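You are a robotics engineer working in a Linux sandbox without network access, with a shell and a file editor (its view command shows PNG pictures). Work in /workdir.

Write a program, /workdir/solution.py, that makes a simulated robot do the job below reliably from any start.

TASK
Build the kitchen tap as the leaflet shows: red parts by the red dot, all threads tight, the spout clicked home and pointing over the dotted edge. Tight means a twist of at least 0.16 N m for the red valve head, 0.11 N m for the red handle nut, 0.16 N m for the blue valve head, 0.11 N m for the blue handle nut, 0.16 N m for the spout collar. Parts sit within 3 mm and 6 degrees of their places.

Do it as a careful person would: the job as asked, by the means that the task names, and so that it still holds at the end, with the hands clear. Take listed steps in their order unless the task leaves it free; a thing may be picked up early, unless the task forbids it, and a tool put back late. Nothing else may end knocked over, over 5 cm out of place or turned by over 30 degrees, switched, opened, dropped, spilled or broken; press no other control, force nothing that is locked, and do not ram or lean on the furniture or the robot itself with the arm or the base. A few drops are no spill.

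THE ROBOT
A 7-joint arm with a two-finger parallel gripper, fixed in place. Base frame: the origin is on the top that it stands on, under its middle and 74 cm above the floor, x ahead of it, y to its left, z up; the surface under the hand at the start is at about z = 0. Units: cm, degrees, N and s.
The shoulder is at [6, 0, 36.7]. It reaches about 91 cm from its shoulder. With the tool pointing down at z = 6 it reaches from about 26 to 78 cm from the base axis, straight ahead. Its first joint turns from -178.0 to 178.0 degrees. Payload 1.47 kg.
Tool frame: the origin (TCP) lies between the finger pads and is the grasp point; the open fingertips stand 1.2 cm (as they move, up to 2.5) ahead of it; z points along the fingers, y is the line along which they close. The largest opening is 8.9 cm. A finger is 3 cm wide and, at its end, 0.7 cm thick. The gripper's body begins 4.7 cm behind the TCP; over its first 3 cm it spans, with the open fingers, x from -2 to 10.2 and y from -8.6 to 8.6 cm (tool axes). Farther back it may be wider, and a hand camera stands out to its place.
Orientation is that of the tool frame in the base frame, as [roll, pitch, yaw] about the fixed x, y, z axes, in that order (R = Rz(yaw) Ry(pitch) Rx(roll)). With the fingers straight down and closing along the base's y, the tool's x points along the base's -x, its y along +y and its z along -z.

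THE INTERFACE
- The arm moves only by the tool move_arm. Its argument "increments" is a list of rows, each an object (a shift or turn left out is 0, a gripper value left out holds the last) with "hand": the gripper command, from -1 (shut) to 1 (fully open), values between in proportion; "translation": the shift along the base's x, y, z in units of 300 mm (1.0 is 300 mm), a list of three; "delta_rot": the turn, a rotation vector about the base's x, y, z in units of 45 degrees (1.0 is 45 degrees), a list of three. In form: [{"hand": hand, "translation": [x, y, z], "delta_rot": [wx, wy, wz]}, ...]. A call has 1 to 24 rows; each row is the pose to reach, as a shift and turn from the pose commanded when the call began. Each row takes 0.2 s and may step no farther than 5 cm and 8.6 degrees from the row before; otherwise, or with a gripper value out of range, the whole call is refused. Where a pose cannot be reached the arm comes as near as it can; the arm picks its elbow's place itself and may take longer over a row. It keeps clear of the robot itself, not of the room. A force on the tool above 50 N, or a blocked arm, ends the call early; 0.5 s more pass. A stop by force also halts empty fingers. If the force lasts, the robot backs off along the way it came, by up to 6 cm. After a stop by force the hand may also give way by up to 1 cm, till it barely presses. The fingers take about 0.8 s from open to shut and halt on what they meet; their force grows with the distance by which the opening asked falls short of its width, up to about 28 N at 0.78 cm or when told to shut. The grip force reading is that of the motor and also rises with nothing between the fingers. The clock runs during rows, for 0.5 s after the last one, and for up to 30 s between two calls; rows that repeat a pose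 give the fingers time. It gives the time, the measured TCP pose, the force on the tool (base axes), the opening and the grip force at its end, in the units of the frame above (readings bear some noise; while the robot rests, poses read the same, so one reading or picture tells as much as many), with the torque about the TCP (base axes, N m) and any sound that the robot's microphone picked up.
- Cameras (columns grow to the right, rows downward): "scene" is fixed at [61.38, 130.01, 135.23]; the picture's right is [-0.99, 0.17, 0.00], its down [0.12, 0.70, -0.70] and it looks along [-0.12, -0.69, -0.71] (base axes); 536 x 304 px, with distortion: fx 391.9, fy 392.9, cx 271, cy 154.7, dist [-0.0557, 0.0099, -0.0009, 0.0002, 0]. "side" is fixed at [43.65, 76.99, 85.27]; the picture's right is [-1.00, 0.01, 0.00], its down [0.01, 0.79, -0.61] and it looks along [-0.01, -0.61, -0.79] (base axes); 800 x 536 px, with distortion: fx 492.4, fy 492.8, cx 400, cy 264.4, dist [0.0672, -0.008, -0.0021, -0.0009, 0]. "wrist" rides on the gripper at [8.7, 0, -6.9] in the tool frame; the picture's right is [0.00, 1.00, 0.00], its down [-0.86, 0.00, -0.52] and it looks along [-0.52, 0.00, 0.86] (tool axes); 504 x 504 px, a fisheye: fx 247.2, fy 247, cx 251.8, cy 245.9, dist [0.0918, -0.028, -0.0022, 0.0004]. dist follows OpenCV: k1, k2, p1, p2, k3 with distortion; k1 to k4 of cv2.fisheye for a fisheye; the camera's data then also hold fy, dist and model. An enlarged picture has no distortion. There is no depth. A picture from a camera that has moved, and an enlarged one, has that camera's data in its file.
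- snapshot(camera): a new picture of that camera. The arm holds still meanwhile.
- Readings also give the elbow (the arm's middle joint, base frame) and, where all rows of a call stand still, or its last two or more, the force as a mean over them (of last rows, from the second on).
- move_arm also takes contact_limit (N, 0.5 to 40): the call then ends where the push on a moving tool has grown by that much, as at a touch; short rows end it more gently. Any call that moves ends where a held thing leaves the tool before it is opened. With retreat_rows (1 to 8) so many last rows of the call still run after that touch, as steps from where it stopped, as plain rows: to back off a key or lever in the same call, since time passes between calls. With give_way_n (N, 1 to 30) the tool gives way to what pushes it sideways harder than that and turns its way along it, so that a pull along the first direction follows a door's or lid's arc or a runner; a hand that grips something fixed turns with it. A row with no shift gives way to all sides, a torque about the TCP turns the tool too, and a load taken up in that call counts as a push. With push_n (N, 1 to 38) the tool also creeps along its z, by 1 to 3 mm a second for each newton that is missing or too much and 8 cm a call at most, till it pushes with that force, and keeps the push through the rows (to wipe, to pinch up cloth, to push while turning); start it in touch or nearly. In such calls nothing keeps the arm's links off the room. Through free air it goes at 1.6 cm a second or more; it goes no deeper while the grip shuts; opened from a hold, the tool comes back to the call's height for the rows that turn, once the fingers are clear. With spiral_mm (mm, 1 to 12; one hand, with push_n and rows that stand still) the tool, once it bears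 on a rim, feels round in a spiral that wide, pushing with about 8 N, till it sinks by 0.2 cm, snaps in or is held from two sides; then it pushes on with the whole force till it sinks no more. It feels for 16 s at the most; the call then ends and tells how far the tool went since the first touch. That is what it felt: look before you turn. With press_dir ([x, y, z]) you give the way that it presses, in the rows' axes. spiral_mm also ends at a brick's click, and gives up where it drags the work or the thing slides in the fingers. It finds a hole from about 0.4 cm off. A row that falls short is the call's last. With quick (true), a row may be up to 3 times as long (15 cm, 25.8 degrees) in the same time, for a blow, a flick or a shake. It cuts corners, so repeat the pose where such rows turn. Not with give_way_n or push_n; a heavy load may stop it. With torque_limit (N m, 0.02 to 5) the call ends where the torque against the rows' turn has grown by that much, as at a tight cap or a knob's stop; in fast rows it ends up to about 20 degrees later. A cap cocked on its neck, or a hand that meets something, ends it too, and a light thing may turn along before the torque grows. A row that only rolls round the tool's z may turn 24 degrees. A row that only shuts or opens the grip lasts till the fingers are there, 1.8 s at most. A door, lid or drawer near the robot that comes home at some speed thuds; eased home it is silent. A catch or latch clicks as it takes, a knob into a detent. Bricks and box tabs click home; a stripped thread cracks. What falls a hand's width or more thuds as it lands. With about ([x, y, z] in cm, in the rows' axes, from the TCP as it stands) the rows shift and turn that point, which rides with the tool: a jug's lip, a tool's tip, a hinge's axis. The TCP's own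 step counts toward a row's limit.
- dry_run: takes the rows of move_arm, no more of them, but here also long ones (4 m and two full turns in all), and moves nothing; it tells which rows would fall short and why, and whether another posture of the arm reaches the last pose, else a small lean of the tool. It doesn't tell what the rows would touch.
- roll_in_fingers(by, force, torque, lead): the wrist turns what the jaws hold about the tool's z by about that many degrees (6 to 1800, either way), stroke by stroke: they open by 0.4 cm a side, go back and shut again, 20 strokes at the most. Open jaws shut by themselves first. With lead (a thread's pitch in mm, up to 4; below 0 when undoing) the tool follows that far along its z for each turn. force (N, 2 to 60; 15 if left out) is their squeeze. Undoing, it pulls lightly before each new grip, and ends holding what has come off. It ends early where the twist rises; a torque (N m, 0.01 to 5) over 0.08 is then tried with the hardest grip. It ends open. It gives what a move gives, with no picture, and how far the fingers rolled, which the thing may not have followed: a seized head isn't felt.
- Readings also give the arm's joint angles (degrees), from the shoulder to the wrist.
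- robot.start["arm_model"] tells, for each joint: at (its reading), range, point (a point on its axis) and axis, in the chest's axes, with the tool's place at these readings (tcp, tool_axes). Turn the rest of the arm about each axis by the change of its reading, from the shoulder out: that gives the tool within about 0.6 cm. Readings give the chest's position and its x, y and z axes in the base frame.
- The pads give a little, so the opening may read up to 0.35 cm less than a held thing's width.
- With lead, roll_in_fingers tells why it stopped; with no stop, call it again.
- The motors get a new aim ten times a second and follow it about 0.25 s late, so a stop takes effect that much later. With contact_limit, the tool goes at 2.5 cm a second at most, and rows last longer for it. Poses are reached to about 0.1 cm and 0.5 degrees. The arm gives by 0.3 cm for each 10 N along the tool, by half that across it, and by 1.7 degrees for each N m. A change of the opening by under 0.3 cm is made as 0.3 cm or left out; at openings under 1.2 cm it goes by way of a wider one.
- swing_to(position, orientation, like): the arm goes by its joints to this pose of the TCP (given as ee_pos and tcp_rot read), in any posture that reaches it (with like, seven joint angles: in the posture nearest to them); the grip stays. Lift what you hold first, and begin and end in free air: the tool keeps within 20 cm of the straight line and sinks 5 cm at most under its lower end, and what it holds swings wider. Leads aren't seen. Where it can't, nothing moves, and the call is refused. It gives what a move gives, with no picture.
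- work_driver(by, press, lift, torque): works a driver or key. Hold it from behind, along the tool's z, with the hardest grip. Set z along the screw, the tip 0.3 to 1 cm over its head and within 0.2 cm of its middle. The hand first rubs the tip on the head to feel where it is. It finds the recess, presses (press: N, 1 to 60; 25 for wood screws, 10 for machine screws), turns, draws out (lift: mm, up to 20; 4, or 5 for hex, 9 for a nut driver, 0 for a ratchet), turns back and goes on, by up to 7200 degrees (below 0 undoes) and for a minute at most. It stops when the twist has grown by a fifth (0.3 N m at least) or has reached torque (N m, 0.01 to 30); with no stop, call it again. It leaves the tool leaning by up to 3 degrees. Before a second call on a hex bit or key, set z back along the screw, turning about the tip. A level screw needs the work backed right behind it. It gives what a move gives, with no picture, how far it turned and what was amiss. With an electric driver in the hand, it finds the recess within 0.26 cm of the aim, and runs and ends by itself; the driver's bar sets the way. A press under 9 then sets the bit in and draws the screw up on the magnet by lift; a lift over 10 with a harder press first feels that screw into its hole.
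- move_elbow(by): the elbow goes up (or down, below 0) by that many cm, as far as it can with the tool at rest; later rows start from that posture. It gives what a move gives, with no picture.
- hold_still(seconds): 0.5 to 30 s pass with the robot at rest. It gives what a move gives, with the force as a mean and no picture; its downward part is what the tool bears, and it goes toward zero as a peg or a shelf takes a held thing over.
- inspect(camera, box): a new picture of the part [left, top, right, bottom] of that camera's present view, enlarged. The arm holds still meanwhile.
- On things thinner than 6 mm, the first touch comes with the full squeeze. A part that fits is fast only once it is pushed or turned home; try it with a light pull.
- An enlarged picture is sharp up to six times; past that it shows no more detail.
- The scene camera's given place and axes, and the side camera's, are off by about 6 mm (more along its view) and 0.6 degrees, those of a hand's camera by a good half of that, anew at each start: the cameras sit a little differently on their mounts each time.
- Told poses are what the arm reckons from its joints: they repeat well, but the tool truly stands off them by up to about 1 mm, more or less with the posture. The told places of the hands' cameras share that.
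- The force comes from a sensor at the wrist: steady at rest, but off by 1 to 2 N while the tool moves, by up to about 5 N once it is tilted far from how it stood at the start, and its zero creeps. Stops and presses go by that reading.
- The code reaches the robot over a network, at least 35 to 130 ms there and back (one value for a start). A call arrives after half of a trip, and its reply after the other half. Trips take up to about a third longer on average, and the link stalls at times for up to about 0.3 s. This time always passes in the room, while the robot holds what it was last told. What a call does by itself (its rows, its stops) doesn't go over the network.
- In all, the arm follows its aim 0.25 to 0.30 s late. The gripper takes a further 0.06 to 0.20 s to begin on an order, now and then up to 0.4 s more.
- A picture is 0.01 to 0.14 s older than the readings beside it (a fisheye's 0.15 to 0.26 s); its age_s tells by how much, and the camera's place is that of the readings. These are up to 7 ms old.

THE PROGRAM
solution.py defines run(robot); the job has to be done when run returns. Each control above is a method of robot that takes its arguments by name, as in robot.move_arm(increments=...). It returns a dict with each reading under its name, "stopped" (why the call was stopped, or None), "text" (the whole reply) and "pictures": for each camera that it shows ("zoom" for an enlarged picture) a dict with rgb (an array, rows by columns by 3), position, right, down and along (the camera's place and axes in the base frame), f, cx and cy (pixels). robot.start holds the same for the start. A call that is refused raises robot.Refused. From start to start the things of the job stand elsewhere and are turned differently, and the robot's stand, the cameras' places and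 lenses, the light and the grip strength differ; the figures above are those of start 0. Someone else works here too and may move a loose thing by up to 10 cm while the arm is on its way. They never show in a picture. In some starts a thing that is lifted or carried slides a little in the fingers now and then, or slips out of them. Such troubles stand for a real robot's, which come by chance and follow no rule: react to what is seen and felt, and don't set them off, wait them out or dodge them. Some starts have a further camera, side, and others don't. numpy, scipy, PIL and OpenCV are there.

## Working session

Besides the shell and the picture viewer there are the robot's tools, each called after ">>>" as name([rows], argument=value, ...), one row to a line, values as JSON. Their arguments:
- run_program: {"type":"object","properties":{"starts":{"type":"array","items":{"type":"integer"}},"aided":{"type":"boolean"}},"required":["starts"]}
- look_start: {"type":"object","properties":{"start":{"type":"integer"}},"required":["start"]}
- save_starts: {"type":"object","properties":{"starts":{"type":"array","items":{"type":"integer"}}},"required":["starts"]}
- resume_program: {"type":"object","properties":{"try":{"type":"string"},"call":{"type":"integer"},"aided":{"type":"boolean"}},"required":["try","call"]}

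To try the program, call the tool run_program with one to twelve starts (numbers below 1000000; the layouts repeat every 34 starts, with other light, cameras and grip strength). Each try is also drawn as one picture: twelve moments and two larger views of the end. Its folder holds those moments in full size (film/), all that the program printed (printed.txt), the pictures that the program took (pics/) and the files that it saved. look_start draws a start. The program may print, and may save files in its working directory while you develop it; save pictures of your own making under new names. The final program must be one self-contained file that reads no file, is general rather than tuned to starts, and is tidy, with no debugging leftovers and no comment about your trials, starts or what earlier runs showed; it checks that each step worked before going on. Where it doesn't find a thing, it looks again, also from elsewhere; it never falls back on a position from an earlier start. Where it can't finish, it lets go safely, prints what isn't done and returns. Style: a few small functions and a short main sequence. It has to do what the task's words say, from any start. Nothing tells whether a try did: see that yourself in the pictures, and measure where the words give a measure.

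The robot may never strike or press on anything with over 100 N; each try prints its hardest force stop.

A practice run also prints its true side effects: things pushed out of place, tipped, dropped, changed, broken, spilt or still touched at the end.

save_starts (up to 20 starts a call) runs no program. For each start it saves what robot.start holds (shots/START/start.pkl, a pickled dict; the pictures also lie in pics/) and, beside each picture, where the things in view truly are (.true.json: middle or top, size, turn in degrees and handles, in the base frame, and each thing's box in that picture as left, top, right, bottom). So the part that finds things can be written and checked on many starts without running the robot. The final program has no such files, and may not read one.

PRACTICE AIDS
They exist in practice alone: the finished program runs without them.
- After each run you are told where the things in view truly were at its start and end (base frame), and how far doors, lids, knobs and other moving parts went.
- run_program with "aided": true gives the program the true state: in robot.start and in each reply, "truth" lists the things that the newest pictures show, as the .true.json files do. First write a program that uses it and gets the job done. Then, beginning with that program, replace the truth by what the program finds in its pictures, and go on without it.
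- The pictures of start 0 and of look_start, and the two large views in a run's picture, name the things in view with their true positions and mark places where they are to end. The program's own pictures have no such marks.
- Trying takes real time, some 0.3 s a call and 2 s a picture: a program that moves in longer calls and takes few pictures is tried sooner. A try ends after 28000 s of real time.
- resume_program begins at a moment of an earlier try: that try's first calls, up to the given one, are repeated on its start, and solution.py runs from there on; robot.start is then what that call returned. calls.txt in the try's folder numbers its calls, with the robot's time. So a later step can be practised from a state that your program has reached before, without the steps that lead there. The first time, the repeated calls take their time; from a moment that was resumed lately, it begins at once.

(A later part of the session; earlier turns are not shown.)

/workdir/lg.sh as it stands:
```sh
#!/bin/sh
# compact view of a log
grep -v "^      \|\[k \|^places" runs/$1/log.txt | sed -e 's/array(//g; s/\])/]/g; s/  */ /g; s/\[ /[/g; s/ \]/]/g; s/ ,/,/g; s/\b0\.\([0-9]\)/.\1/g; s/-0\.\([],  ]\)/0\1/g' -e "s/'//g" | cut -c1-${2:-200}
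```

>>> run_program(starts=[69,71,74,76,77,78,82,83,84,90])

```text
start 69: the program ran to its end; ended at 2098 s after 1390 calls; force stops 0; side effects: none; picture: runs/027_start69/film.png
truly, at the start (base frame, cm): chrome rosette middle [31.8, 67.2, 0.6], turned -161.0 degrees; fibre gasket middle [17.0, 57.2, 2.2], turned -90.0 degrees; chrome rosette middle [21.3, 67.6, 0.6], turned -12.0 degrees; fibre gasket middle [17.0, 49.7, 2.2], turned -90.0 degrees; chrome rosette middle [35.0, 48.4, 1.8], turned -164.0 degrees; fibre gasket middle [17.0, 42.2, 2.2], turned -90.0 degrees; valve plunger middle [23.6, 54.7, 3.1], turned -123.0 degrees; chrome shroud middle [15.5, 25.8, 2.8], turned 10.0 degrees; cross handle middle [25.0, -1.2, 2.0], turned -90.0 degrees; valve plunger middle [23.0, 47.3, 3.1], turned 29.0 degrees; chrome shroud middle [28.0, -26.5, 2.8], turned 172.0 degrees; cross handle middle [25.0, -10.2, 2.0], turned -90.0 degrees; red valve head middle [12.0, 41.4, 1.2], turned -121.0 degrees; red handle nut middle [39.4, -15.0, 0.8], turned -73.0 degrees; blue valve head middle [25.0, 40.5, 4.5], turned -90.0 degrees; blue handle nut middle [17.3, -8.2, 2.0], turned -90.0 degrees
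truly, at the end (base frame, cm): chrome rosette middle [32.2, 20.1, 5.3], turned 154.0 degrees; fibre gasket middle [32.2, 11.0, 7.3], turned -134.0 degrees; chrome rosette middle [32.1, 29.1, 5.3], turned -43.0 degrees; fibre gasket middle [32.2, 29.1, 7.3], turned -120.0 degrees; chrome rosette middle [32.2, 11.0, 5.3], turned 165.0 degrees; fibre gasket middle [32.2, 20.0, 7.2], turned -135.0 degrees; valve plunger middle [32.2, 29.0, 7.8], turned -153.0 degrees; chrome shroud middle [32.2, 11.0, 8.6], turned -35.0 degrees; cross handle middle [32.2, 11.0, 12.3], turned 1.0 degrees; valve plunger middle [32.2, 11.0, 7.8], turned -17.0 degrees; chrome shroud middle [32.2, 29.0, 8.6], turned -113.0 degrees; cross handle middle [32.1, 29.1, 12.3], turned -92.0 degrees; red valve head middle [32.2, 29.0, 10.7], turned -127.0 degrees; red handle nut middle [32.2, 29.0, 13.9], turned -48.0 degrees; blue valve head middle [32.2, 11.0, 10.7], turned 67.0 degrees; blue handle nut middle [32.2, 11.0, 13.9], turned -47.0 degrees
BUILT

start 71: the program ran to its end; ended at 520 s after 475 calls; force stops 0; side effects: none; picture: runs/027_start71/film.png
truly, at the start (base frame, cm): chrome rosette middle [50.0, 39.1, 0.6], turned -115.0 degrees; fibre gasket middle [52.5, 28.4, 2.2], turned -135.0 degrees; chrome rosette middle [69.7, 26.0, 0.6], turned -83.0 degrees; fibre gasket middle [47.2, 23.1, 2.2], turned -135.0 degrees; chrome rosette middle [53.6, 5.5, 1.8], turned -42.0 degrees; fibre gasket middle [41.9, 17.8, 2.2], turned -135.0 degrees; valve plunger middle [46.6, 17.0, 3.1], turned -111.0 degrees; chrome shroud middle [20.3, -25.4, 4.0], turned -136.0 degrees; cross handle middle [14.7, -20.4, 2.0], turned -136.0 degrees; valve plunger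 middle [53.3, 17.1, 3.1], turned 126.0 degrees; chrome shroud middle [18.4, -32.7, 4.0], turned -8.0 degrees; cross handle middle [8.3, -26.7, 2.0], turned -136.0 degrees; red valve head middle [37.2, 8.0, 1.3], turned -28.0 degrees; red handle nut middle [-1.8, -33.5, 2.0], turned -148.0 degrees; blue valve head middle [49.7, 11.0, 2.3], turned -2.0 degrees; blue handle nut middle [4.3, -19.7, 2.0], turned -136.0 degrees
truly, at the end (base frame, cm): chrome rosette middle [43.3, -2.2, 5.3], turned -161.0 degrees; fibre gasket middle [11.0, -45.0, 1.1], turned 115.0 degrees; chrome rosette middle [30.6, -15.0, 5.3], turned -129.0 degrees; fibre gasket middle [47.2, 23.1, 2.2], turned -135.0 degrees; chrome rosette middle [37.0, -8.6, 5.3], turned -71.0 degrees; fibre gasket middle [41.9, 17.8, 2.2], turned -135.0 degrees; valve plunger middle [30.5, -15.0, 7.8], turned 171.0 degrees; chrome shroud middle [20.3, -25.4, 4.0], turned -136.0 degrees; cross handle middle [14.7, -20.4, 2.0], turned -136.0 degrees; valve plunger middle [43.3, -2.3, 7.8], turned 110.0 degrees; chrome shroud middle [18.4, -32.7, 4.0], turned -8.0 degrees; cross handle middle [8.3, -26.7, 2.0], turned -136.0 degrees; red valve head middle [37.2, 8.0, 1.3], turned -28.0 degrees; red handle nut middle [-1.8, -33.5, 2.0], turned -148.0 degrees; blue valve head middle [49.7, 11.0, 2.3], turned -2.0 degrees; blue handle nut middle [4.3, -19.7, 2.0], turned -136.0 degrees
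Trying again: the gasket has slid in the fingers
Cannot finish: there is no room to set the gasket down. Not done: gasket by the blue dot, gasket in the middle, gasket by the red dot, collar in the middle, blue head by the blue dot, red head by the red dot, shroud by the blue dot, shroud by the red dot, handle by the blue dot, handle by the red dot, blue nut by the blue dot, red nut by the red dot, spout in the middle.

start 74: the program ran to its end; ended at 2342 s after 1640 calls; force stops 0; side effects: none; picture: runs/027_start74/film.png
truly, at the start (base frame, cm): chrome rosette middle [23.9, 60.1, 1.8], turned -104.0 degrees; fibre gasket middle [17.0, 57.2, 2.2], turned -90.0 degrees; chrome rosette middle [32.7, 54.7, 1.8], turned 167.0 degrees; fibre gasket middle [17.0, 49.7, 2.2], turned -90.0 degrees; chrome rosette middle [33.0, 41.2, 1.8], turned -90.0 degrees; fibre gasket middle [17.0, 42.2, 2.2], turned -90.0 degrees; valve plunger middle [24.3, 54.0, 3.1], turned 52.0 degrees; chrome shroud middle [41.7, -7.6, 2.8], turned 167.0 degrees; cross handle middle [25.0, -1.2, 2.0], turned -90.0 degrees; valve plunger middle [21.3, 45.4, 3.1], turned -80.0 degrees; chrome shroud middle [34.2, -2.9, 4.0], turned 42.0 degrees; cross handle middle [25.0, -10.2, 2.0], turned -90.0 degrees; red valve head middle [12.9, 65.8, 1.3], turned 11.0 degrees; red handle nut middle [19.5, 28.0, 0.8], turned -160.0 degrees; blue valve head middle [23.0, 40.2, 2.3], turned 76.0 degrees; blue handle nut middle [17.3, -8.2, 2.0], turned -90.0 degrees
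truly, at the end (base frame, cm): chrome rosette middle [32.2, 29.0, 5.3], turned -115.0 degrees; fibre gasket middle [32.2, 20.0, 7.2], turned -135.0 degrees; chrome rosette middle [32.3, 20.0, 5.3], turned 135.0 degrees; fibre gasket middle [32.2, 11.0, 7.3], turned -135.0 degrees; chrome rosette middle [32.2, 11.0, 5.3], turned -115.0 degrees; fibre gasket middle [32.3, 29.0, 7.3], turned -120.0 degrees; valve plunger middle [32.2, 29.0, 7.8], turned 22.0 degrees; chrome shroud middle [32.2, 11.0, 8.6], turned -148.0 degrees; cross handle middle [32.2, 11.0, 12.3], turned 0.0 degrees; valve plunger middle [32.3, 11.1, 7.8], turned -124.0 degrees; chrome shroud middle [32.2, 29.0, 8.6], turned 88.0 degrees; cross handle middle [32.2, 29.0, 12.3], turned -90.0 degrees; red valve head middle [32.2, 29.0, 10.7], turned 57.0 degrees; red handle nut middle [32.2, 29.0, 13.9], turned 168.0 degrees; blue valve head middle [32.2, 11.0, 10.7], turned -19.0 degrees; blue handle nut middle [32.2, 11.0, 13.9], turned -21.0 degrees
Trying again: the arm did not get there
The rosette has slipped out
Trying again: the arm did not get there
The rosette has slipped out
Trying again: the blue nut is no longer where it was
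Looking for the blue nut again
BUILT

start 76: the program ran to its end; ended at 525 s after 481 calls; force stops 0; side effects: tap gasket0 is still touched; picture: runs/027_start76/film.png
truly, at the start (base frame, cm): chrome rosette middle [57.8, 13.3, 1.8], turned -95.0 degrees; fibre gasket middle [52.5, 28.4, 2.2], turned -135.0 degrees; chrome rosette middle [66.7, 27.3, 0.6], turned -28.0 degrees; fibre gasket middle [47.2, 23.1, 2.2], turned -135.0 degrees; chrome rosette middle [29.3, 3.4, 0.6], turned -109.0 degrees; fibre gasket middle [41.9, 17.8, 2.2], turned -135.0 degrees; valve plunger middle [52.6, 22.6, 3.1], turned -5.0 degrees; chrome shroud middle [36.6, -21.8, 2.8], turned -149.0 degrees; cross handle middle [16.8, -18.5, 2.0], turned -135.0 degrees; valve plunger middle [50.6, 15.2, 3.1], turned -135.0 degrees; chrome shroud middle [-3.6, -31.6, 2.8], turned 13.0 degrees; cross handle middle [10.5, -24.9, 2.0], turned -135.0 degrees; red valve head middle [35.1, 15.1, 1.1], turned -30.0 degrees; red handle nut middle [25.0, -34.9, 0.8], turned 162.0 degrees; blue valve head middle [46.3, 11.0, 4.5], turned -135.0 degrees; blue handle nut middle [6.4, -18.0, 2.0], turned -135.0 degrees
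truly, at the end (base frame, cm): chrome rosette middle [30.6, -15.0, 5.3], turned -140.0 degrees; fibre gasket middle [49.2, 13.0, 36.4], turned -148.0 degrees; chrome rosette middle [36.9, -8.5, 5.3], turned -68.0 degrees; fibre gasket middle [47.2, 23.1, 2.2], turned -135.0 degrees; chrome rosette middle [43.2, -2.2, 5.3], turned -105.0 degrees; fibre gasket middle [41.9, 17.8, 2.2], turned -135.0 degrees; valve plunger middle [30.5, -14.9, 7.8], turned -64.0 degrees; chrome shroud middle [36.6, -21.8, 2.8], turned -149.0 degrees; cross handle middle [16.8, -18.5, 2.0], turned -135.0 degrees; valve plunger middle [43.3, -2.2, 7.8], turned -149.0 degrees; chrome shroud middle [-3.6, -31.6, 2.8], turned 13.0 degrees; cross handle middle [10.5, -24.9, 2.0], turned -135.0 degrees; red valve head middle [35.1, 15.1, 1.1], turned -30.0 degrees; red handle nut middle [25.0, -34.9, 0.8], turned 162.0 degrees; blue valve head middle [46.3, 11.0, 4.5], turned -135.0 degrees; blue handle nut middle [6.4, -18.0, 2.0], turned -135.0 degrees
Trying again: the gasket has slid in the fingers
Trying again: the arm did not get above the table
Trying again: the arm did not get above the table
Trying again: the arm did not get above the table
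Trying again: the arm did not get above the table
Trying again: the arm did not get above the table
Trying again: the arm did not get above the table
Trying again: the arm did not get above the table
Trying again: the arm did not get above the table
Trying again: the arm did not get above the table
Trying again: the arm did not get above the table
Trying again: the arm did not get above the table
dev limit

start 77: the program ran to its end; ended at 1853 s after 1372 calls; force stops 0; side effects: none; picture: runs/027_start77/film.png
truly, at the start (base frame, cm): chrome rosette middle [74.4, 22.3, 0.6], turned -25.0 degrees; fibre gasket middle [52.5, 28.4, 2.2], turned -135.0 degrees; chrome rosette middle [66.5, 28.2, 0.6], turned -10.0 degrees; fibre gasket middle [47.2, 23.1, 2.2], turned -135.0 degrees; chrome rosette middle [33.2, 10.3, 0.6], turned 139.0 degrees; fibre gasket middle [41.9, 17.8, 2.2], turned -135.0 degrees; valve plunger middle [53.5, 20.7, 3.1], turned 28.0 degrees; chrome shroud middle [30.4, -28.7, 2.8], turned -125.0 degrees; cross handle middle [16.8, -18.5, 2.0], turned -135.0 degrees; valve plunger middle [48.4, 19.1, 3.1], turned -132.0 degrees; chrome shroud middle [17.2, -28.8, 4.0], turned -135.0 degrees; cross handle middle [10.5, -24.9, 2.0], turned -135.0 degrees; red valve head middle [61.5, 23.2, 2.3], turned 90.0 degrees; red handle nut middle [13.9, -33.4, 2.0], turned -129.0 degrees; blue valve head middle [46.3, 11.0, 4.5], turned -135.0 degrees; blue handle nut middle [6.4, -18.0, 2.0], turned -135.0 degrees
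truly, at the end (base frame, cm): chrome rosette middle [30.6, -15.1, 5.3], turned -75.0 degrees; fibre gasket middle [36.9, -8.7, 7.3], turned 179.0 degrees; chrome rosette middle [43.3, -2.3, 5.3], turned -40.0 degrees; fibre gasket middle [30.6, -15.0, 7.3], turned 165.0 degrees; chrome rosette middle [37.0, -8.7, 5.3], turned 109.0 degrees; fibre gasket middle [43.3, -2.2, 7.3], turned -165.0 degrees; valve plunger middle [43.4, -2.3, 7.8], turned -3.0 degrees; chrome shroud middle [30.6, -15.0, 8.6], turned -110.0 degrees; cross handle middle [30.6, -15.0, 12.3], turned -45.0 degrees; valve plunger middle [30.6, -15.0, 7.8], turned 167.0 degrees; chrome shroud middle [43.3, -2.2, 8.6], turned -75.0 degrees; cross handle middle [43.3, -2.3, 12.3], turned -135.0 degrees; red valve head middle [43.3, -2.3, 10.7], turned 9.0 degrees; red handle nut middle [21.9, -27.3, 2.0], turned -10.0 degrees; blue valve head middle [30.5, -15.0, 10.7], turned 4.0 degrees; blue handle nut middle [30.5, -15.0, 13.9], turned -112.0 degrees
Looking for the shroud again
Looking for the shroud again
Trying again: the arm did not get above the table
Trying again: the arm did not get above the table
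Trying again: the arm did not get above the table
Trying again: the arm did not get above the table
Trying again: the arm did not get above the table
Trying again: the arm did not get above the table
Trying again: the arm did not get above the table
Trying again: the arm did not get above the table
Trying again: the arm did not get above the table
Trying again: the arm did not get above the table
Trying again: the arm did not get above the table
Trying again: the arm did not get above the table
dev limit

start 78: the program ran to its end; ended at 810 s after 771 calls; force stops 0; side effects: none; picture: runs/027_start78/film.png
truly, at the start (base frame, cm): chrome rosette middle [4.2, 70.1, 0.6], turned 170.0 degrees; fibre gasket middle [17.0, 67.2, 2.2], turned -90.0 degrees; chrome rosette middle [11.0, 40.2, 0.6], turned -150.0 degrees; fibre gasket middle [17.0, 59.7, 2.2], turned -90.0 degrees; chrome rosette middle [33.0, 51.2, 1.8], turned -90.0 degrees; fibre gasket middle [17.0, 52.2, 2.2], turned -90.0 degrees; valve plunger middle [29.4, 61.0, 3.1], turned -153.0 degrees; chrome shroud middle [39.8, -5.9, 3.3], turned 97.0 degrees; cross handle middle [25.1, 5.7, 2.0], turned -91.0 degrees; valve plunger middle [29.5, 56.9, 3.1], turned 66.0 degrees; chrome shroud middle [36.3, 6.8, 4.0], turned 102.0 degrees; cross handle middle [24.9, -3.3, 2.0], turned -91.0 degrees; red valve head middle [21.8, 42.3, 1.1], turned 16.0 degrees; red handle nut middle [42.8, 17.9, 0.8], turned -43.0 degrees; blue valve head middle [24.0, 54.0, 2.3], turned 34.0 degrees; blue handle nut middle [17.2, -1.1, 2.0], turned -91.0 degrees
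truly, at the end (base frame, cm): chrome rosette middle [32.2, 30.0, 5.3], turned 124.0 degrees; fibre gasket middle [32.3, 21.0, 7.3], turned -120.0 degrees; chrome rosette middle [32.3, 39.0, 5.3], turned -180.0 degrees; fibre gasket middle [32.2, 30.0, 7.3], turned -120.0 degrees; chrome rosette middle [32.2, 21.1, 5.3], turned -105.0 degrees; fibre gasket middle [32.2, 39.0, 7.3], turned -105.0 degrees; valve plunger middle [32.2, 21.0, 7.8], turned 177.0 degrees; chrome shroud middle [39.8, -5.9, 3.3], turned 97.0 degrees; cross handle middle [25.1, 5.7, 2.0], turned -91.0 degrees; valve plunger middle [32.2, 39.0, 7.8], turned 67.0 degrees; chrome shroud middle [36.3, 6.8, 4.0], turned 102.0 degrees; cross handle middle [24.9, -3.3, 2.0], turned -91.0 degrees; red valve head middle [21.8, 42.3, 1.1], turned 16.0 degrees; red handle nut middle [42.8, 17.9, 0.8], turned -43.0 degrees; blue valve head middle [24.0, 54.0, 2.3], turned 34.0 degrees; blue handle nut middle [17.2, -1.1, 2.0], turned -91.0 degrees
Trying again: the fingers did not close on the collar
Looking for the collar again
Trying again: the arm did not get above the table
Trying again: the arm did not get above the table
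Trying again: the arm did not get above the table
Trying again: the arm did not get above the table
Trying again: the arm did not get above the table
Trying again: the arm did not get above the table
Trying again: the arm did not get above the table
Trying again: the arm did not get above the table
Trying again: the arm did not get above the table
Trying again: the arm did not get above the table
Trying again: the arm did not get above the table
dev limit

start 82: the program ran to its end; ended at 1971 s after 1307 calls; force stops 0; side effects: none; picture: runs/027_start82/film.png
truly, at the start (base frame, cm): chrome rosette middle [68.8, 19.0, 0.6], turned -176.0 degrees; fibre gasket middle [48.9, 24.9, 2.2], turned -135.0 degrees; chrome rosette middle [28.5, 16.2, 0.6], turned 156.0 degrees; fibre gasket middle [43.6, 19.6, 2.2], turned -135.0 degrees; chrome rosette middle [27.0, 1.0, 0.6], turned 120.0 degrees; fibre gasket middle [38.3, 14.3, 2.2], turned -135.0 degrees; valve plunger middle [49.7, 16.9, 3.1], turned -51.0 degrees; chrome shroud middle [22.2, -37.0, 2.8], turned 166.0 degrees; cross handle middle [13.3, -22.1, 2.0], turned -135.0 degrees; valve plunger middle [47.0, 15.1, 3.1], turned -59.0 degrees; chrome shroud middle [2.1, -46.7, 2.8], turned -147.0 degrees; cross handle middle [6.9, -28.4, 2.0], turned -135.0 degrees; red valve head middle [59.2, 28.4, 1.3], turned 35.0 degrees; red handle nut middle [-2.9, -37.8, 1.3], turned -174.0 degrees; blue valve head middle [40.5, 7.3, 2.3], turned -77.0 degrees; blue handle nut middle [2.9, -21.6, 2.0], turned -135.0 degrees
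truly, at the end (base frame, cm): chrome rosette middle [27.0, -18.5, 5.3], turned 123.0 degrees; fibre gasket middle [39.8, -5.8, 7.3], turned 180.0 degrees; chrome rosette middle [39.8, -5.8, 5.3], turned 111.0 degrees; fibre gasket middle [27.0, -18.5, 7.3], turned 150.0 degrees; chrome rosette middle [33.4, -12.1, 5.3], turned 90.0 degrees; fibre gasket middle [33.4, -12.1, 7.3], turned 135.0 degrees; valve plunger middle [27.0, -18.5, 7.8], turned -111.0 degrees; chrome shroud middle [27.0, -18.5, 8.6], turned -180.0 degrees; cross handle middle [27.0, -18.5, 12.3], turned -45.0 degrees; valve plunger middle [39.8, -5.8, 7.8], turned -90.0 degrees; chrome shroud middle [39.8, -5.8, 8.6], turned -88.0 degrees; cross handle middle [39.8, -5.8, 12.3], turned -135.0 degrees; red valve head middle [39.7, -5.8, 10.7], turned -74.0 degrees; red handle nut middle [39.7, -5.8, 13.9], turned -66.0 degrees; blue valve head middle [27.0, -18.5, 10.7], turned -131.0 degrees; blue handle nut middle [27.0, -18.5, 13.9], turned -124.0 degrees
BUILT

start 83: the program ran to its end; ended at 2134 s after 1395 calls; force stops 0; side effects: none; picture: runs/027_start83/film.png
truly, at the start (base frame, cm): chrome rosette middle [25.0, 66.7, 0.6], turned 93.0 degrees; fibre gasket middle [17.0, 57.2, 2.2], turned -90.0 degrees; chrome rosette middle [35.1, 49.0, 1.8], turned 6.0 degrees; fibre gasket middle [17.0, 49.7, 2.2], turned -90.0 degrees; chrome rosette middle [4.6, 63.7, 0.6], turned 16.0 degrees; fibre gasket middle [17.0, 42.2, 2.2], turned -90.0 degrees; valve plunger middle [27.4, 51.2, 3.1], turned -60.0 degrees; chrome shroud middle [41.9, 0.0, 2.8], turned 96.0 degrees; cross handle middle [25.0, -1.2, 2.0], turned -90.0 degrees; valve plunger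 middle [21.6, 53.3, 3.1], turned -34.0 degrees; chrome shroud middle [40.2, -15.9, 2.8], turned -159.0 degrees; cross handle middle [25.0, -10.2, 2.0], turned -90.0 degrees; red valve head middle [33.1, 66.4, 1.1], turned 130.0 degrees; red handle nut middle [14.5, -24.0, 0.8], turned -95.0 degrees; blue valve head middle [24.9, 43.8, 2.3], turned -11.0 degrees; blue handle nut middle [17.3, -8.2, 2.0], turned -90.0 degrees
truly, at the end (base frame, cm): chrome rosette middle [32.2, 20.0, 5.3], turned 47.0 degrees; fibre gasket middle [32.2, 11.0, 7.3], turned -135.0 degrees; chrome rosette middle [32.2, 11.0, 5.3], turned -17.0 degrees; fibre gasket middle [32.2, 20.0, 7.2], turned -135.0 degrees; chrome rosette middle [32.3, 29.0, 5.3], turned -29.0 degrees; fibre gasket middle [32.2, 29.1, 7.3], turned -120.0 degrees; valve plunger middle [32.2, 11.0, 7.8], turned -90.0 degrees; chrome shroud middle [32.2, 29.0, 8.6], turned 141.0 degrees; cross handle middle [32.2, 11.0, 12.3], turned 0.0 degrees; valve plunger middle [32.2, 28.9, 7.8], turned -63.0 degrees; chrome shroud middle [32.1, 11.0, 8.6], turned -100.0 degrees; cross handle middle [32.2, 29.0, 12.3], turned 90.0 degrees; red valve head middle [32.2, 29.0, 10.7], turned -11.0 degrees; red handle nut middle [32.2, 29.0, 13.9], turned 27.0 degrees; blue valve head middle [32.2, 11.0, 10.7], turned -21.0 degrees; blue handle nut middle [32.2, 11.0, 13.9], turned -56.0 degrees
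BUILT

start 84: the program ran to its end; ended at 2108 s after 1498 calls; force stops 0; side effects: none; picture: runs/027_start84/film.png
truly, at the start (base frame, cm): chrome rosette middle [21.1, 17.5, 0.6], turned 152.0 degrees; fibre gasket middle [17.0, 7.2, 2.2], turned -90.0 degrees; chrome rosette middle [35.2, -10.9, 1.8], turned 10.0 degrees; fibre gasket middle [17.0, -0.3, 2.2], turned -90.0 degrees; chrome rosette middle [34.2, 18.5, 0.6], turned -169.0 degrees; fibre gasket middle [17.0, -7.8, 2.2], turned -90.0 degrees; valve plunger middle [26.7, 1.5, 3.1], turned -36.0 degrees; chrome shroud middle [21.1, -32.3, 2.8], turned -177.0 degrees; cross handle middle [25.0, -51.2, 2.0], turned -90.0 degrees; valve plunger middle [21.0, 2.1, 3.1], turned 82.0 degrees; chrome shroud middle [42.4, -55.1, 2.0], turned 96.0 degrees; cross handle middle [25.0, -60.2, 2.0], turned -90.0 degrees; red valve head middle [17.2, -19.2, 1.3], turned -178.0 degrees; red handle nut middle [35.3, -64.0, 2.0], turned -89.0 degrees; blue valve head middle [25.0, -9.5, 4.5], turned -90.0 degrees; blue handle nut middle [17.3, -58.2, 2.0], turned -90.0 degrees
truly, at the end (base frame, cm): chrome rosette middle [32.2, -39.0, 5.3], turned -5.0 degrees; chrome rosette middle [32.2, -21.0, 5.3], turned 117.0 degrees; valve plunger middle [32.2, -21.0, 7.8], turned -81.0 degrees; chrome shroud middle [32.2, -38.9, 8.6], turned 138.0 degrees; cross handle middle [32.2, -21.0, 12.3], turned -90.0 degrees; valve plunger middle [32.2, -39.0, 7.8], turned 7.0 degrees; chrome shroud middle [32.2, -21.0, 8.6], turned 75.0 degrees; cross handle middle [32.2, -39.0, 12.3], turned 0.0 degrees; red valve head middle [32.2, -21.0, 10.7], turned -11.0 degrees; red handle nut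 middle [35.4, -64.1, 2.0], turned -89.0 degrees; blue valve head middle [32.2, -39.0, 10.7], turned 70.0 degrees; blue handle nut middle [32.2, -39.0, 13.9], turned -86.0 degrees; spout collar middle [32.2, -30.0, 8.3], turned 96.0 degrees; swan neck spout middle [28.5, -68.5, 10.9], turned -90.0 degrees; handle parts board middle [25.6, -59.8, 2.4], turned -90.0 degrees; blue napkin middle [51.7, -72.1, 2.0], its own corners [[53.0, -68.4, 0.2], [58.6, -64.5, 0.7], [48.4, -79.3, 0.1], [42.2, -78.7, 0.1]], 21% lying open
Trying again: the hand does not get at the gasket
Trying again: the hand does not get at the gasket
Trying again: the hand does not get at the gasket
Trying again: the gasket has slid in the fingers
Trying again: the fingers met something on their way to the red nut
dev limit

start 90: the program ran to its end; ended at 2141 s after 1439 calls; force stops 0; side effects: none; picture: runs/027_start90/film.png
truly, at the start (base frame, cm): chrome rosette middle [32.6, 72.2, 1.8], turned 8.0 degrees; fibre gasket middle [17.0, 67.2, 2.2], turned -90.0 degrees; chrome rosette middle [35.2, 59.7, 1.8], turned 13.0 degrees; fibre gasket middle [17.0, 59.7, 2.2], turned -90.0 degrees; chrome rosette middle [33.0, 51.2, 1.8], turned -90.0 degrees; fibre gasket middle [17.0, 52.2, 2.2], turned -90.0 degrees; valve plunger middle [21.0, 64.2, 3.1], turned -131.0 degrees; chrome shroud middle [21.0, 26.6, 2.8], turned -93.0 degrees; cross handle middle [25.0, 8.8, 2.0], turned -90.0 degrees; valve plunger middle [24.4, 57.9, 3.1], turned -78.0 degrees; chrome shroud middle [36.6, -3.3, 4.0], turned -91.0 degrees; cross handle middle [25.0, -0.2, 2.0], turned -90.0 degrees; red valve head middle [18.7, 37.6, 1.3], turned -67.0 degrees; red handle nut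 middle [37.1, 5.6, 2.0], turned 86.0 degrees; blue valve head middle [25.4, 48.5, 2.3], turned -129.0 degrees; blue handle nut middle [17.3, 1.8, 2.0], turned -90.0 degrees
truly, at the end (base frame, cm): chrome rosette middle [32.2, 39.0, 5.3], turned -7.0 degrees; fibre gasket middle [32.2, 30.0, 7.2], turned -120.0 degrees; chrome rosette middle [32.1, 21.0, 5.3], turned -2.0 degrees; fibre gasket middle [32.2, 21.0, 7.3], turned -120.0 degrees; chrome rosette middle [32.2, 30.1, 5.3], turned -105.0 degrees; fibre gasket middle [32.2, 39.0, 7.3], turned -104.0 degrees; valve plunger middle [32.2, 21.0, 7.8], turned -161.0 degrees; chrome shroud middle [32.2, 21.0, 8.6], turned -78.0 degrees; cross handle middle [32.2, 21.0, 12.3], turned -90.0 degrees; valve plunger middle [32.2, 39.0, 7.8], turned -92.0 degrees; chrome shroud middle [32.2, 39.0, 8.6], turned 45.0 degrees; cross handle middle [32.2, 39.0, 12.3], turned -90.0 degrees; red valve head middle [32.2, 39.0, 10.7], turned -26.0 degrees; red handle nut middle [32.2, 39.0, 13.9], turned 117.0 degrees; blue valve head middle [32.2, 21.0, 10.7], turned -23.0 degrees; blue handle nut middle [32.2, 21.0, 13.9], turned -86.0 degrees
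Trying again: the collar is no longer where it was
Looking for the collar again
BUILT
```

```bash
cd /workdir; for s in 71 76 77 78; do echo "#### $s"; ./lg.sh 027_start$s 220 | awk '/^==/{buf=""} {buf=buf"\n"$0} END{print buf}' | head -32; done
```

```text
#### 71

== gasket -1 clock 428.4 real 751
 examined gasket [37.25 15.21 2.2] [(gasket, .51, 2, .08), (collar, .11, 20, .81), (collar, .13, 26, .55)]
 bedded 2.96 [.01 -.03 .04] .51 .52
 last look [52.48 28.4 2.19] moved [.01 -.01 .02] .6 .61 hold [0 0. 2.19] tool [54.47 31.41 4.38 .37 .14 -1.19] True
 gripped 2.92 20.2 off [.03 -.02 -.11] F [-.1 -.6 -.5]
 in hand ([.02, 0., .01], [0, -3., 0], .12) ([-.14, .04, -.33], [0., -1., 0.], .54) SLID
TROUBLE the gasket has slid in the fingers [-18.5, -4.1, -14.0, 167.1, -5.4, 15.4, 2.8]
 swing from [-18.1 -19.4 -11.6 127.4 -4.2 71.6 2.3] to [19.9 -5. 0. 113.88 0. 71.12 0.] room 11.1 11.1
 swing from [17.8 -5. 1.9 113.9 0. 71.1 -.1] to [-83.69 -5. 0. 113.88 0. 71.12 0.] room 2.66 30.2
 swing from [-81.2 -5. -2.2 113.8 -.3 71.3 .4] to [19.9 -5. 0. 113.88 0. 71.12 0.] room 2.68 13.93
 swing from [17.8 -5.1 2. 113.9 .1 71.1 -.2] to [-83.69 -5. 0. 113.88 0. 71.12 0.] room 2.67 30.29
#### 76

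== gasket -1 clock 441.5 real 760
 examined gasket [37.17 15.22 2.16] [(gasket, .62, 0, .03), (collar, .12, 23, .59)]
 bedded .82 [0. 0. 0.] .62 .63
 last look [52.48 28.46 2.13] moved [.01 0 -.01] .61 .58 hold [0 0. 2.19] tool [54.51 31.46 4.32 .27 .29 -1.49] True
 gripped 2.93 17.9 off [-.02 -.04 -.22] F [.3 .7 -.1]
 in hand ([0, -.02, -.09], [0., -1., 0.], .13) ([-.23, -.04, -.38], [0, -1., 0.], .6) SLID
TROUBLE the gasket has slid in the fingers [-26.6, -3.4, -5.0, 166.2, 1.4, 16.5, -2.6]
 swing from [-26.5 -19.2 -4.3 127.5 -1.5 71.4 .3] to [19.93 -5. 0. 113.88 0. 71.12 0.] room 8.93 8.93
 swing from [17.6 -5. 2. 113.9 .3 71. -.5] to [-78.36 -5. 0. 113.88 0. 71.12 0.] room .45 27.89
 swing from [17.6 -5. 2. 113.9 .3 71. -.5] to [17.6 -5. 0. 113.88 0. 71.12 0.] room 26.43 27.89
 swing from [16.5 -4.9 1.1 113.8 .1 71. -.2] to [-78.36 -5. 0. 113.88 0. 71.12 0.] room .43 26.44
TROUBLE the arm did not get above the table [16.5, -4.9, 1.1, 113.8, .1, 71.0, -.2]
 swing from [16.5 -4.9 1.1 113.8 .1 71. -.2] to [19.93 -5. 0. 113.88 0. 71.12 0.] room 26.44 26.44
 swing from [17.6 -5. 2.2 113.9 .2 71. -.1] to [-78.36 -5. 0. 113.88 0. 71.12 0.] room .45 28.05
 swing from [17.6 -5. 2.2 113.9 .2 71. -.1] to [17.6 -5. 0. 113.88 0. 71.12 0.] room 26.43 28.05
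 swing from [16.4 -4.9 1.1 113.9 .1 71. -.5] to [-78.36 -5. 0. 113.88 0. 71.12 0.] room .45 26.37
TROUBLE the arm did not get above the table [16.4, -4.9, 1.1, 113.9, .1, 71.0, -.5]
 swing from [16.4 -4.9 1.1 113.9 .1 71. -.5] to [19.93 -5. 0. 113.88 0. 71.12 0.] room 26.37 26.37
 swing from [17.5 -4.9 2.3 113.9 .3 70.9 -.2] to [-78.36 -5. 0. 113.88 0. 71.12 0.] room .43 28.03
 swing from [17.5 -4.9 2.3 113.9 .3 70.9 -.2] to [17.5 -5. 0. 113.88 0. 71.12 0.] room 26.36 28.03
 swing from [16.3 -4.9 1.1 113.8 .2 71. -.4] to [-78.36 -5. 0. 113.88 0. 71.12 0.] room .43 26.29
TROUBLE the arm did not get above the table [16.3, -4.9, 1.1, 113.8, .2, 71.0, -.4]
 swing from [16.3 -4.9 1.1 113.8 .2 71. -.4] to [19.93 -5. 0. 113.88 0. 71.12 0.] room 26.29 26.29
 swing from [17.4 -4.9 2.4 113.9 .3 71. 0.] to [-78.36 -5. 0. 113.88 0. 71.12 0.] room .45 28.03
 swing from [17.4 -4.9 2.4 113.9 .3 71. 0.] to [17.4 -5. 0. 113.88 0. 71.12 0.] room 26.29 28.03
 swing from [16.1 -5. 1.2 113.9 .1 70.9 -.2] to [-78.36 -5. 0. 113.88 0. 71.12 0.] room .44 26.26
TROUBLE the arm did not get above the table [16.1, -5.0, 1.2, 113.9, .1, 70.9, -.2]
 swing from [16.1 -5. 1.2 113.9 .1 70.9 -.2] to [19.93 -5. 0. 113.88 0. 71.12 0.] room 26.26 26.26
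 swing from [17.3 -5. 2.5 113.9 .3 70.9 -.2] to [-78.36 -5. 0. 113.88 0. 71.12 0.] room .44 28.06
 swing from [17.3 -5. 2.5 113.9 .3 70.9 -.2] to [17.3 -5. 0. 113.88 0. 71.12 0.] room 26.22 28.06
 swing from [16. -4.9 1.2 113.9 .1 70.9 -.4] to [-78.36 -5. 0. 113.88 0. 71.12 0.] room .44 26.17
#### 77

== red nut 1 clock 1797.5 real 2594
 examined red nut [-33.78 -1.29 2.07] [(red nut, .5, 0, .12), (red nut, .46, 22, .15)]
 bedded .88 [0 0 -.01] .5 .5
 last look [13.93 -33.41 2.03] moved [.01 -.02 .03] .38 .39 hold [.49 .49 2.16] tool [33.99 -75.65 4.19 -39.71 -23.36 -59.32] False
 gripped 2.25 28.3 off [.08 -.06 -.05] F [.2 -.5 2.1]
 in hand ([.07, .03, -.08], [0., 0, 0.], .42) ([.42, .02, -.33], [0., 0, 0.], .61) SLID
 set down [.03 -.09 .68] at [-23.77 -2.62 2.67] .11
 swing from [-49.8 11.3 -21.1 95.2 -175.7 -74.5 123.] to [-59.64 -31. 0. 136.28 0. 74.72 0.] room -.89 14.06
 swing from [-49.8 11.3 -21.1 95.2 -175.7 -74.5 123.] to [-49.8 -5. 0. 113.88 0. 71.12 0.] room -2.4 14.06
TROUBLE the arm did not get above the table [-49.8, 11.3, -21.1, 95.2, -175.7, -74.5, 123.0]
 swing from [-49.8 11.3 -21.1 95.2 -175.7 -74.4 123.] to [-59.64 -31. 0. 136.28 0. 74.72 0.] room -.84 14.03
 swing from [-49.8 11.3 -21.1 95.2 -175.7 -74.4 123.] to [-49.8 -5. 0. 113.88 0. 71.12 0.] room -2.4 14.03
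TROUBLE the arm did not get above the table [-49.8, 11.3, -21.1, 95.2, -175.7, -74.4, 123.0]
 swing from [-49.8 11.3 -21.1 95.3 -175.7 -74.4 123.] to [-59.64 -31. 0. 136.28 0. 74.72 0.] room -.74 14.06
 swing from [-49.8 11.3 -21.1 95.3 -175.7 -74.4 123.] to [-49.8 -5. 0. 113.88 0. 71.12 0.] room -2.4 14.06
TROUBLE the arm did not get above the table [-49.8, 11.3, -21.1, 95.3, -175.7, -74.4, 123.0]
 swing from [-49.8 11.3 -21.1 95.3 -175.7 -74.4 123.] to [-59.64 -31. 0. 136.28 0. 74.72 0.] room -.65 14.06
 swing from [-49.8 11.3 -21.1 95.3 -175.7 -74.4 123.] to [-49.8 -5. 0. 113.88 0. 71.12 0.] room -2.4 14.06
TROUBLE the arm did not get above the table [-49.8, 11.3, -21.1, 95.3, -175.7, -74.4, 123.0]
 swing from [-49.8 11.3 -21.1 95.3 -175.7 -74.4 123.] to [-59.64 -31. 0. 136.28 0. 74.72 0.] room -.65 14.06
 swing from [-49.8 11.3 -21.1 95.3 -175.7 -74.4 123.] to [-49.8 -5. 0. 113.88 0. 71.12 0.] room -2.4 14.06
TROUBLE the arm did not get above the table [-49.8, 11.3, -21.1, 95.3, -175.7, -74.4, 123.0]
 swing from [-49.8 11.3 -21.1 95.3 -175.7 -74.4 123.] to [-59.64 -31. 0. 136.28 0. 74.72 0.] room -.65 14.06
 swing from [-49.8 11.3 -21.1 95.3 -175.7 -74.4 123.] to [-49.8 -5. 0. 113.88 0. 71.12 0.] room -2.4 14.06
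TROUBLE the arm did not get above the table [-49.8, 11.3, -21.1, 95.3, -175.7, -74.4, 123.0]
 swing from [-49.8 11.3 -21.1 95.3 -175.7 -74.4 123.] to [-59.64 -31. 0. 136.28 0. 74.72 0.] room -.65 14.06
 swing from [-49.8 11.3 -21.1 95.3 -175.7 -74.4 123.] to [-49.8 -5. 0. 113.88 0. 71.12 0.] room -2.4 14.06
TROUBLE the arm did not get above the table [-49.8, 11.3, -21.1, 95.3, -175.7, -74.4, 123.0]
 swing from [-49.8 11.3 -21.1 95.3 -175.7 -74.4 123.] to [-59.64 -31. 0. 136.28 0. 74.72 0.] room -.65 14.06
 swing from [-49.8 11.3 -21.1 95.3 -175.7 -74.4 123.] to [-49.8 -5. 0. 113.88 0. 71.12 0.] room -2.4 14.06
TROUBLE the arm did not get above the table [-49.8, 11.3, -21.1, 95.3, -175.7, -74.4, 123.0]
#### 78

== collar 0 clock 584.1 real 858
 examined collar [-43.4 -6.47 1.49] [(collar, .68, 23, .11), (collar, .69, 23, .11), (shroud, .3, 25, 2.49), (shroud, .2, 86, 2.91)]
 bedded 23.12 [-.02 .03 -.69] .69 .15
 last look [38.75 -13.36 1.58] moved [0. 0. -.01] .7 .72 hold [.32 -.09 2.] tool [36.3 -21.34 3.3 8.26 7.19 47.01] False
 gripped 3.55 26.4 off [-.01 -.07 .1] F [1.5 .4 -.7]
 in hand ([.08, -.05, -.09], [0, -1., 0], .64) ([.11, -.05, -.11], [-1., 0, 0], .64) 
 set down [.01 -.07 .06] at [-30.05 .64 2.19] .43
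 swing from [56.7 -27.2 -43.1 126.4 -18.8 75.1 96.4] to [-.09 -31. 0. 136.28 0. 74.72 0.] room 7.61 7.61
 examined collar [-30.05 .64 2.19] [(collar, .67, 0, .11), (collar, .23, 13, .25), (handle, .2, 4, .19), (shroud, .13, 85, 2.24)]
 bedded .4 [0 -.01 0.] .67 .67
 last look [31.59 .04 2.13] moved [.01 .01 .01] .67 .7 hold [0. 0. 1.71] tool [25.59 .09 3.85 .2 .08 -.07] True
 gripped .0 22.0 off [.03 .01 .01] F [.7 .4 0.]
TROUBLE the fingers did not close on the collar [-1.6, 16.5, 1.7, 168.6, 1.2, -5.0, -1.1]
 examined collar [-29.96 .68 2.13] []
 examined collar [-37.41 -16.63 1.25] [(collar, .19, 90, 1.27)]
 examined collar [18.85 15.73 1.53] []
 swing from [49.7 -4.3 36. 111.9 2.8 71.9 -2.5] to [98.72 25. 0. 75.1 0. 79.9 -25.] room 19.35 19.35
 examined collar [-35.06 2.13 2.07] [(collar, .62, 0, .04), (collar, .2, 13, .28), (shroud, .08, 91, 1.52)]
 bedded .29 [0 0 0.] .62 .61
 last look [30.16 -5.06 2.11] moved [.02 0 .01] .64 .68 hold [.22 -.13 1.76] tool [24.94 -12.03 3.87 -1.88 -6.58 -17.93] False
 gripped 3.68 27.3 off [.03 -.05 .03] F [-.1 -.2 .4]
 in hand ([.07, .02, -.08], [0, 0., 0], .71) ([.09, .02, -.09], [0, 0., 0], .71) 
 set down [.01 -.02 .06] at [-30.06 -2.36 2.18] .15
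 swing from [57.3 31.1 -84.2 97.1 -148.9 -81.3 118.2] to [-.11 -31. 0. 136.28 0. 74.72 0.] room -2.96 7.13
 swing from [57.3 31.1 -84.2 97.1 -148.9 -81.3 118.2] to [57.3 -5. 0. 113.88 0. 71.12 0.] room -3.02 7.13
TROUBLE the arm did not get above the table [57.3, 31.1, -84.2, 97.1, -148.9, -81.3, 118.2]
 swing from [57.3 31.1 -84.2 97.1 -148.9 -81.3 118.2] to [-.11 -31. 0. 136.28 0. 74.72 0.] room -2.96 7.13
 swing from [57.3 31.1 -84.2 97.1 -148.9 -81.3 118.2] to [57.3 -5. 0. 113.88 0. 71.12 0.] room -3.02 7.13
TROUBLE the arm did not get above the table [57.3, 31.1, -84.2, 97.1, -148.9, -81.3, 118.2]
 swing from [57.3 31.1 -84.2 97.1 -148.9 -81.3 118.2] to [-.11 -31. 0. 136.28 0. 74.72 0.] room -2.96 7.13
 swing from [57.3 31.1 -84.2 97.1 -148.9 -81.3 118.2] to [57.3 -5. 0. 113.88 0. 71.12 0.] room -3.02 7.13
```

```bash
cd /workdir && ./lg.sh 027_start84 200 | grep -v "swing from" | awk '/^== gasket/{p=1} /^== collar/{p=0} /^== red nut/{p=1} p' | cut -c1-220 | head -120
```

```text
== gasket -1 clock 438.9 real 696
 examined gasket [29.72 15.21 2.16] [(gasket, .66, 0, .07), (shroud, .13, 100, 1.9), (collar, .12, 23, .52)]
 bedded .91 [.01 0 .01] .66 .66
 last look [16.98 -.36 2.12] moved [-.03 -.01 -.04] .6 .64 hold [.34 .34 2.43] tool [11.34 -.03 4.54 -27.24 27.35 44.97] False
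 gripped 2.92 16.7 off [.07 .07 -.19] F [.1 0. -.2]
 in hand ([.02, .04, -.02], [0, 1., 0.], .23) ([-.67, -.02, .12], [0, 10., 0.], .48) SLID
 set down [.11 -.03 .1] at [23.66 .6 1.97] 21.09
 examined gasket [23.66 .6 1.97] [(gasket, .62, 1, .95), (gasket, .58, 1, .95), (collar, .12, 5, 1.18)]
 bedded 1.45 [0. -.01 .01] .62 .61
TROUBLE no room
 examined blue head [20.53 7.17 4.49] [(blue head, .47, 0, .09), (red head, .22, 0, .08), (collar, .2, 18, 2.11), (collar, .17, 25, 1.97)]
 bedded .14 [0. 0. .01] .47 .47
 examined gasket [37.22 15.17 2.21] [(gasket, .65, 1, .09), (gasket, .36, 9, .22), (shroud, .12, 97, 2.91), (collar, .14, 2, 1.0)]
 bedded 1.11 [0. 0. 0] .65 .64
 last look [17. 7.15 2.14] moved [0 0 0] .5 .49 hold [.34 .34 2.43] tool [13.6 33.41 4.56 -7.54 37.73 11.62] False
 gripped 2.92 19.2 off [-.1 -.05 -.23] F [-.1 0. -.5]
 in hand ([.01, 0., -.04], [0, 1., 0.], .49) ([.01, .01, -.05], [-1., 2., 1.], .48) 
 set down [-.01 .07 .01] at [32.76 3.7 1.88] 21.4
 examined gasket [32.76 3.7 1.88] [(gasket, .6, 1, .56), (gasket, .35, 9, .67), (red nut, .2, 170, .59)]
 bedded 1.04 [0. 0. 0.] .6 .61
TROUBLE no room
TROUBLE the hand does not get at the gasket [30.9, -17.0, -17.6, 172.3, -8.8, 39.5, -33.6]
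 examined gasket [22.21 15.15 2.2] [(gasket, .62, 0, .07), (gasket, .41, 6, .14), (shroud, .17, 92, 2.29), (red nut, .19, 41, .29)]
 bedded .3 [0 0. 0] .62 .62
 last look [17.01 -7.86 2.15] moved [0 0. -.01] .63 .64 hold [.11 -.06 2.47] tool [13.67 -35.47 4.61 -2.9 30.18 5.42] False
 gripped 3.04 17.9 off [.03 -.06 -.24] F [-2. -.2 11.5]
 in hand ([-.01, .01, .09], [0, -1., 0.], .09) ([-.77, -.01, 1.02], [0., 19., 0], .28) SLID
 set down [-.02 .03 1.28] at [29.71 -2.28 3.15] 21.16
 examined gasket [29.71 -2.28 3.15] [(gasket, .62, 0, 2.12), (gasket, .63, 0, 2.12), (collar, .13, 15, 2.47), (collar, .15, 24, 2.13)]
 bedded .36 [0 0. -.01] .63 .63
 last look [35.59 -.37 1.33] moved [0 .02 -.03] .61 .65 hold [0. 0. 2.35] tool [29.61 -.73 3.68 .17 .34 .74] True
 touched short by [0. -.06 -.09] [.1 .2 -.4]
 gripped 3.04 18.2 off [.03 -.08 -.08] F [.7 .4 1.5]
 in hand ([-.02, .02, .09], [0, 0, 0.], .62) ([-.07, .02, .14], [0, -1., 0.], .63) 
 socket seen [-.02 -.04 0] .51
 peck [0. 0.] height 7.1 off [-.03 -.03] F [.1 .7 -.7]
 felt gasket 7.05 off [.06 -.04] open 2.72
== gasket 0 clock 641.6 real 890
 examined gasket [23.43 -.04 1.31] [(gasket, .6, 0, .05), (gasket, .59, 1, .05)]
 bedded .85 [0. 0 .01] .6 .59
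TROUBLE no room
 examined blue head [20.49 7.19 4.44] [(blue head, .44, 0, .04), (red head, .21, 0, .04), (shroud, .16, 95, 1.98), (shroud, .13, 101, 2.91)]
 bedded .27 [0. -.01 .01] .44 .42
 last look [25.02 -9.54 4.47] moved [0 .02 .01] .52 .48 hold [.19 -.11 .32] tool [21.5 -26.67 4.78 .54 7.56 -3.28] False
 gripped 3.16 28.4 off [-.01 -.03 .02] F [.2 .8 -.8]
 in hand ([0., .05, .01], [0, -1., 0.], .44) ([-.57, 0, .31], [1., -13., 0], .22) 
 set down [.09 -.05 .04] at [20.65 6.62 4.53] .28
 examined gasket [32.76 3.61 1.33] [(gasket, .61, 1, .01), (gasket, .57, 2, .03), (red nut, .21, 171, .47)]
 bedded 1.06 [0. 0. .01] .61 .61
 last look [28.58 2.75 1.35] moved [.01 .02 .02] .6 .62 hold [0. 0. 2.37] tool [22.76 6.95 3.73 -.03 .37 -6.95] True
 touched short by [.08 -.02 -.16] [.9 .5 .1]
 gripped 2.92 16.9 off [.06 -.01 -.16] F [.2 .4 2.9]
 in hand ([.04, .04, .13], [0., 0, 0.], .58) ([-.08, .04, .38], [0., 5., 0], .46) 
 socket seen [.01 -.04 0.] .56
 peck [0. 0.] height 7.07 off [-.01 -.08] F [.5 .8 .7]
 felt gasket 7.06 off [0 -.05] open 2.69
== gasket 1 clock 745.1 real 1014
 examined gasket [23.47 -.06 1.33] [(gasket, .63, 1, .03), (gasket, .62, 0, .02)]
 bedded 1.14 [0. 0 .01] .63 .62
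TROUBLE no room
 examined blue head [20.65 6.62 4.53] [(blue head, .47, 0, .1), (red head, .18, 0, .1), (shroud, .14, 87, 1.84)]
 bedded .35 [0. 0 .02] .47 .44
 last look [25.58 -9.38 4.45] moved [-.01 -.01 .01] .51 .47 hold [.19 -.11 .32] tool [21.93 -25.64 4.77 .7 7.5 -4.32] False
 gripped 3.16 27.6 off [.04 -.04 .08] F [.2 .8 -.5]
 in hand ([-.04, .06, -.04], [0, -2., 0.], .4) ([-.57, .02, .45], [1., -18., 0.], .24) 
 set down [.04 .01 0] at [29.7 3.66 4.49] .27
 examined gasket [23.48 -.05 1.32] [(gasket, .62, 1, .02), (gasket, .62, 1, .02)]
 bedded 1.06 [0. -.01 .02] .62 .61
TROUBLE no room
 examined blue head [29.7 3.66 4.49] [(blue head, .54, 0, .06), (red head, .27, 0, .06), (shroud, .17, 100, 2.18), (collar, .16, 31, 1.9)]
 bedded .45 [0. 0. 0.] .54 .51
 last look [28.54 -.27 4.46] moved [-.01 -.01 -.02] .49 .5 hold [0. 0. .33] tool [22.54 -.68 4.79 .12 .53 .68] False
 gripped 3.16 28.0 off [-.04 .08 -.05] F [.9 .3 -.4]
 in hand ([0, .04, -.02], [0, -1., 0], .38) ([-.34, .02, .37], [0, -18., 0], .26) 
 set down [0 -.03 0.] at [32.66 .69 4.49] .35
 examined gasket [23.47 -.06 1.32] [(gasket, .57, 1, .02), (gasket, .56, 1, .03), (red nut, .24, 170, .45)]
 bedded 1.68 [0. -.01 .01] .57 .57
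TROUBLE no room
TROUBLE the hand does not get at the gasket [-21.0, -16.4, -2.0, 176.9, -1.9, 19.6, 41.4]
 examined gasket [23.47 -.08 1.33] [(gasket, .63, 0, .03), (gasket, .64, 0, .03)]
 bedded .62 [0. 0 .01] .64 .64
TROUBLE no room
TROUBLE the hand does not get at the gasket [-21.7, -16.4, -1.2, 176.9, -.1, 19.5, 40.0]
 examined gasket [23.47 -.05 1.33] [(gasket, .63, 0, .02), (gasket, .63, 0, .02)]
 bedded .5 [0 0 0] .63 .63
 last look [32.24 -6.54 1.32] moved [.01 0. -.02] .59 .6 hold [0 0 2.37] tool [27.06 -14. 3.69 .15 .37 -1.69] True
 gripped 2.92 15.9 off [.06 -.03 -.12] F [-2.1 1.1 8.8]
 in hand ([-.02, .04, .02], [0, -4., 0], .4) ([-.3, .05, .21], [0, -1., 0], .58) SLID
TROUBLE the gasket has slid in the fingers [-21.2, 2.2, -17.2, 157.0, 1.9, 19.9, 4.8]
 in hand ([.05, -.01, -.04], [0, 0., 0], .54) ([.06, -.01, -.05], [0., 0., 0.], .54) 
 set down [.02 .01 -.03] at [20.7 .69 1.31] .33
 examined gasket [20.7 .69 1.31] [(gasket, .62, 0, .1), (gasket, .58, 1, .12)]
 bedded .59 [0 0. 0] .62 .61
 last look [31.56 -9.37 1.36] moved [.01 0 -.01] .6 .62 hold [0. 0. 2.35] tool [27.23 -20.16 3.7 .3 .33 5.22] True
 touched short by [.06 -.04 -.11] [.4 1. -.5]
 gripped 2.99 18.2 off [.05 -.05 -.11] F [.3 .6 -.3]
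 in hand ([.02, .03, .15], [0, 0, 0], .59) ([-.07, .03, .25], [0, -1., 0], .59) 
 socket seen [.05 -.07 0] .5
 peck [0. 0.] height 7.13 off [.02 .01] F [.7 .8 -1.2]
 felt gasket 7.06 off [.02 .01] open 2.72
== red nut 1 clock 2081.9 real 2648
 examined red nut [-34.02 -3.23 1.93] [(red nut, .49, 0, .14), (red nut, .35, 30, .61)]
 bedded .54 [0 0. -.01] .49 .5
 last look [35.31 -64.01 2.02] moved [0. .01 .02] .51 .54 hold [-.03 .03 2.27] tool [70.36 -65.4 4.29 10.41 -28.15 20.44] False
TROUBLE the fingers met something on their way to the red nut [-82.8, 55.8, 18.0, 95.2, .2, 3.7, -31.3]
```

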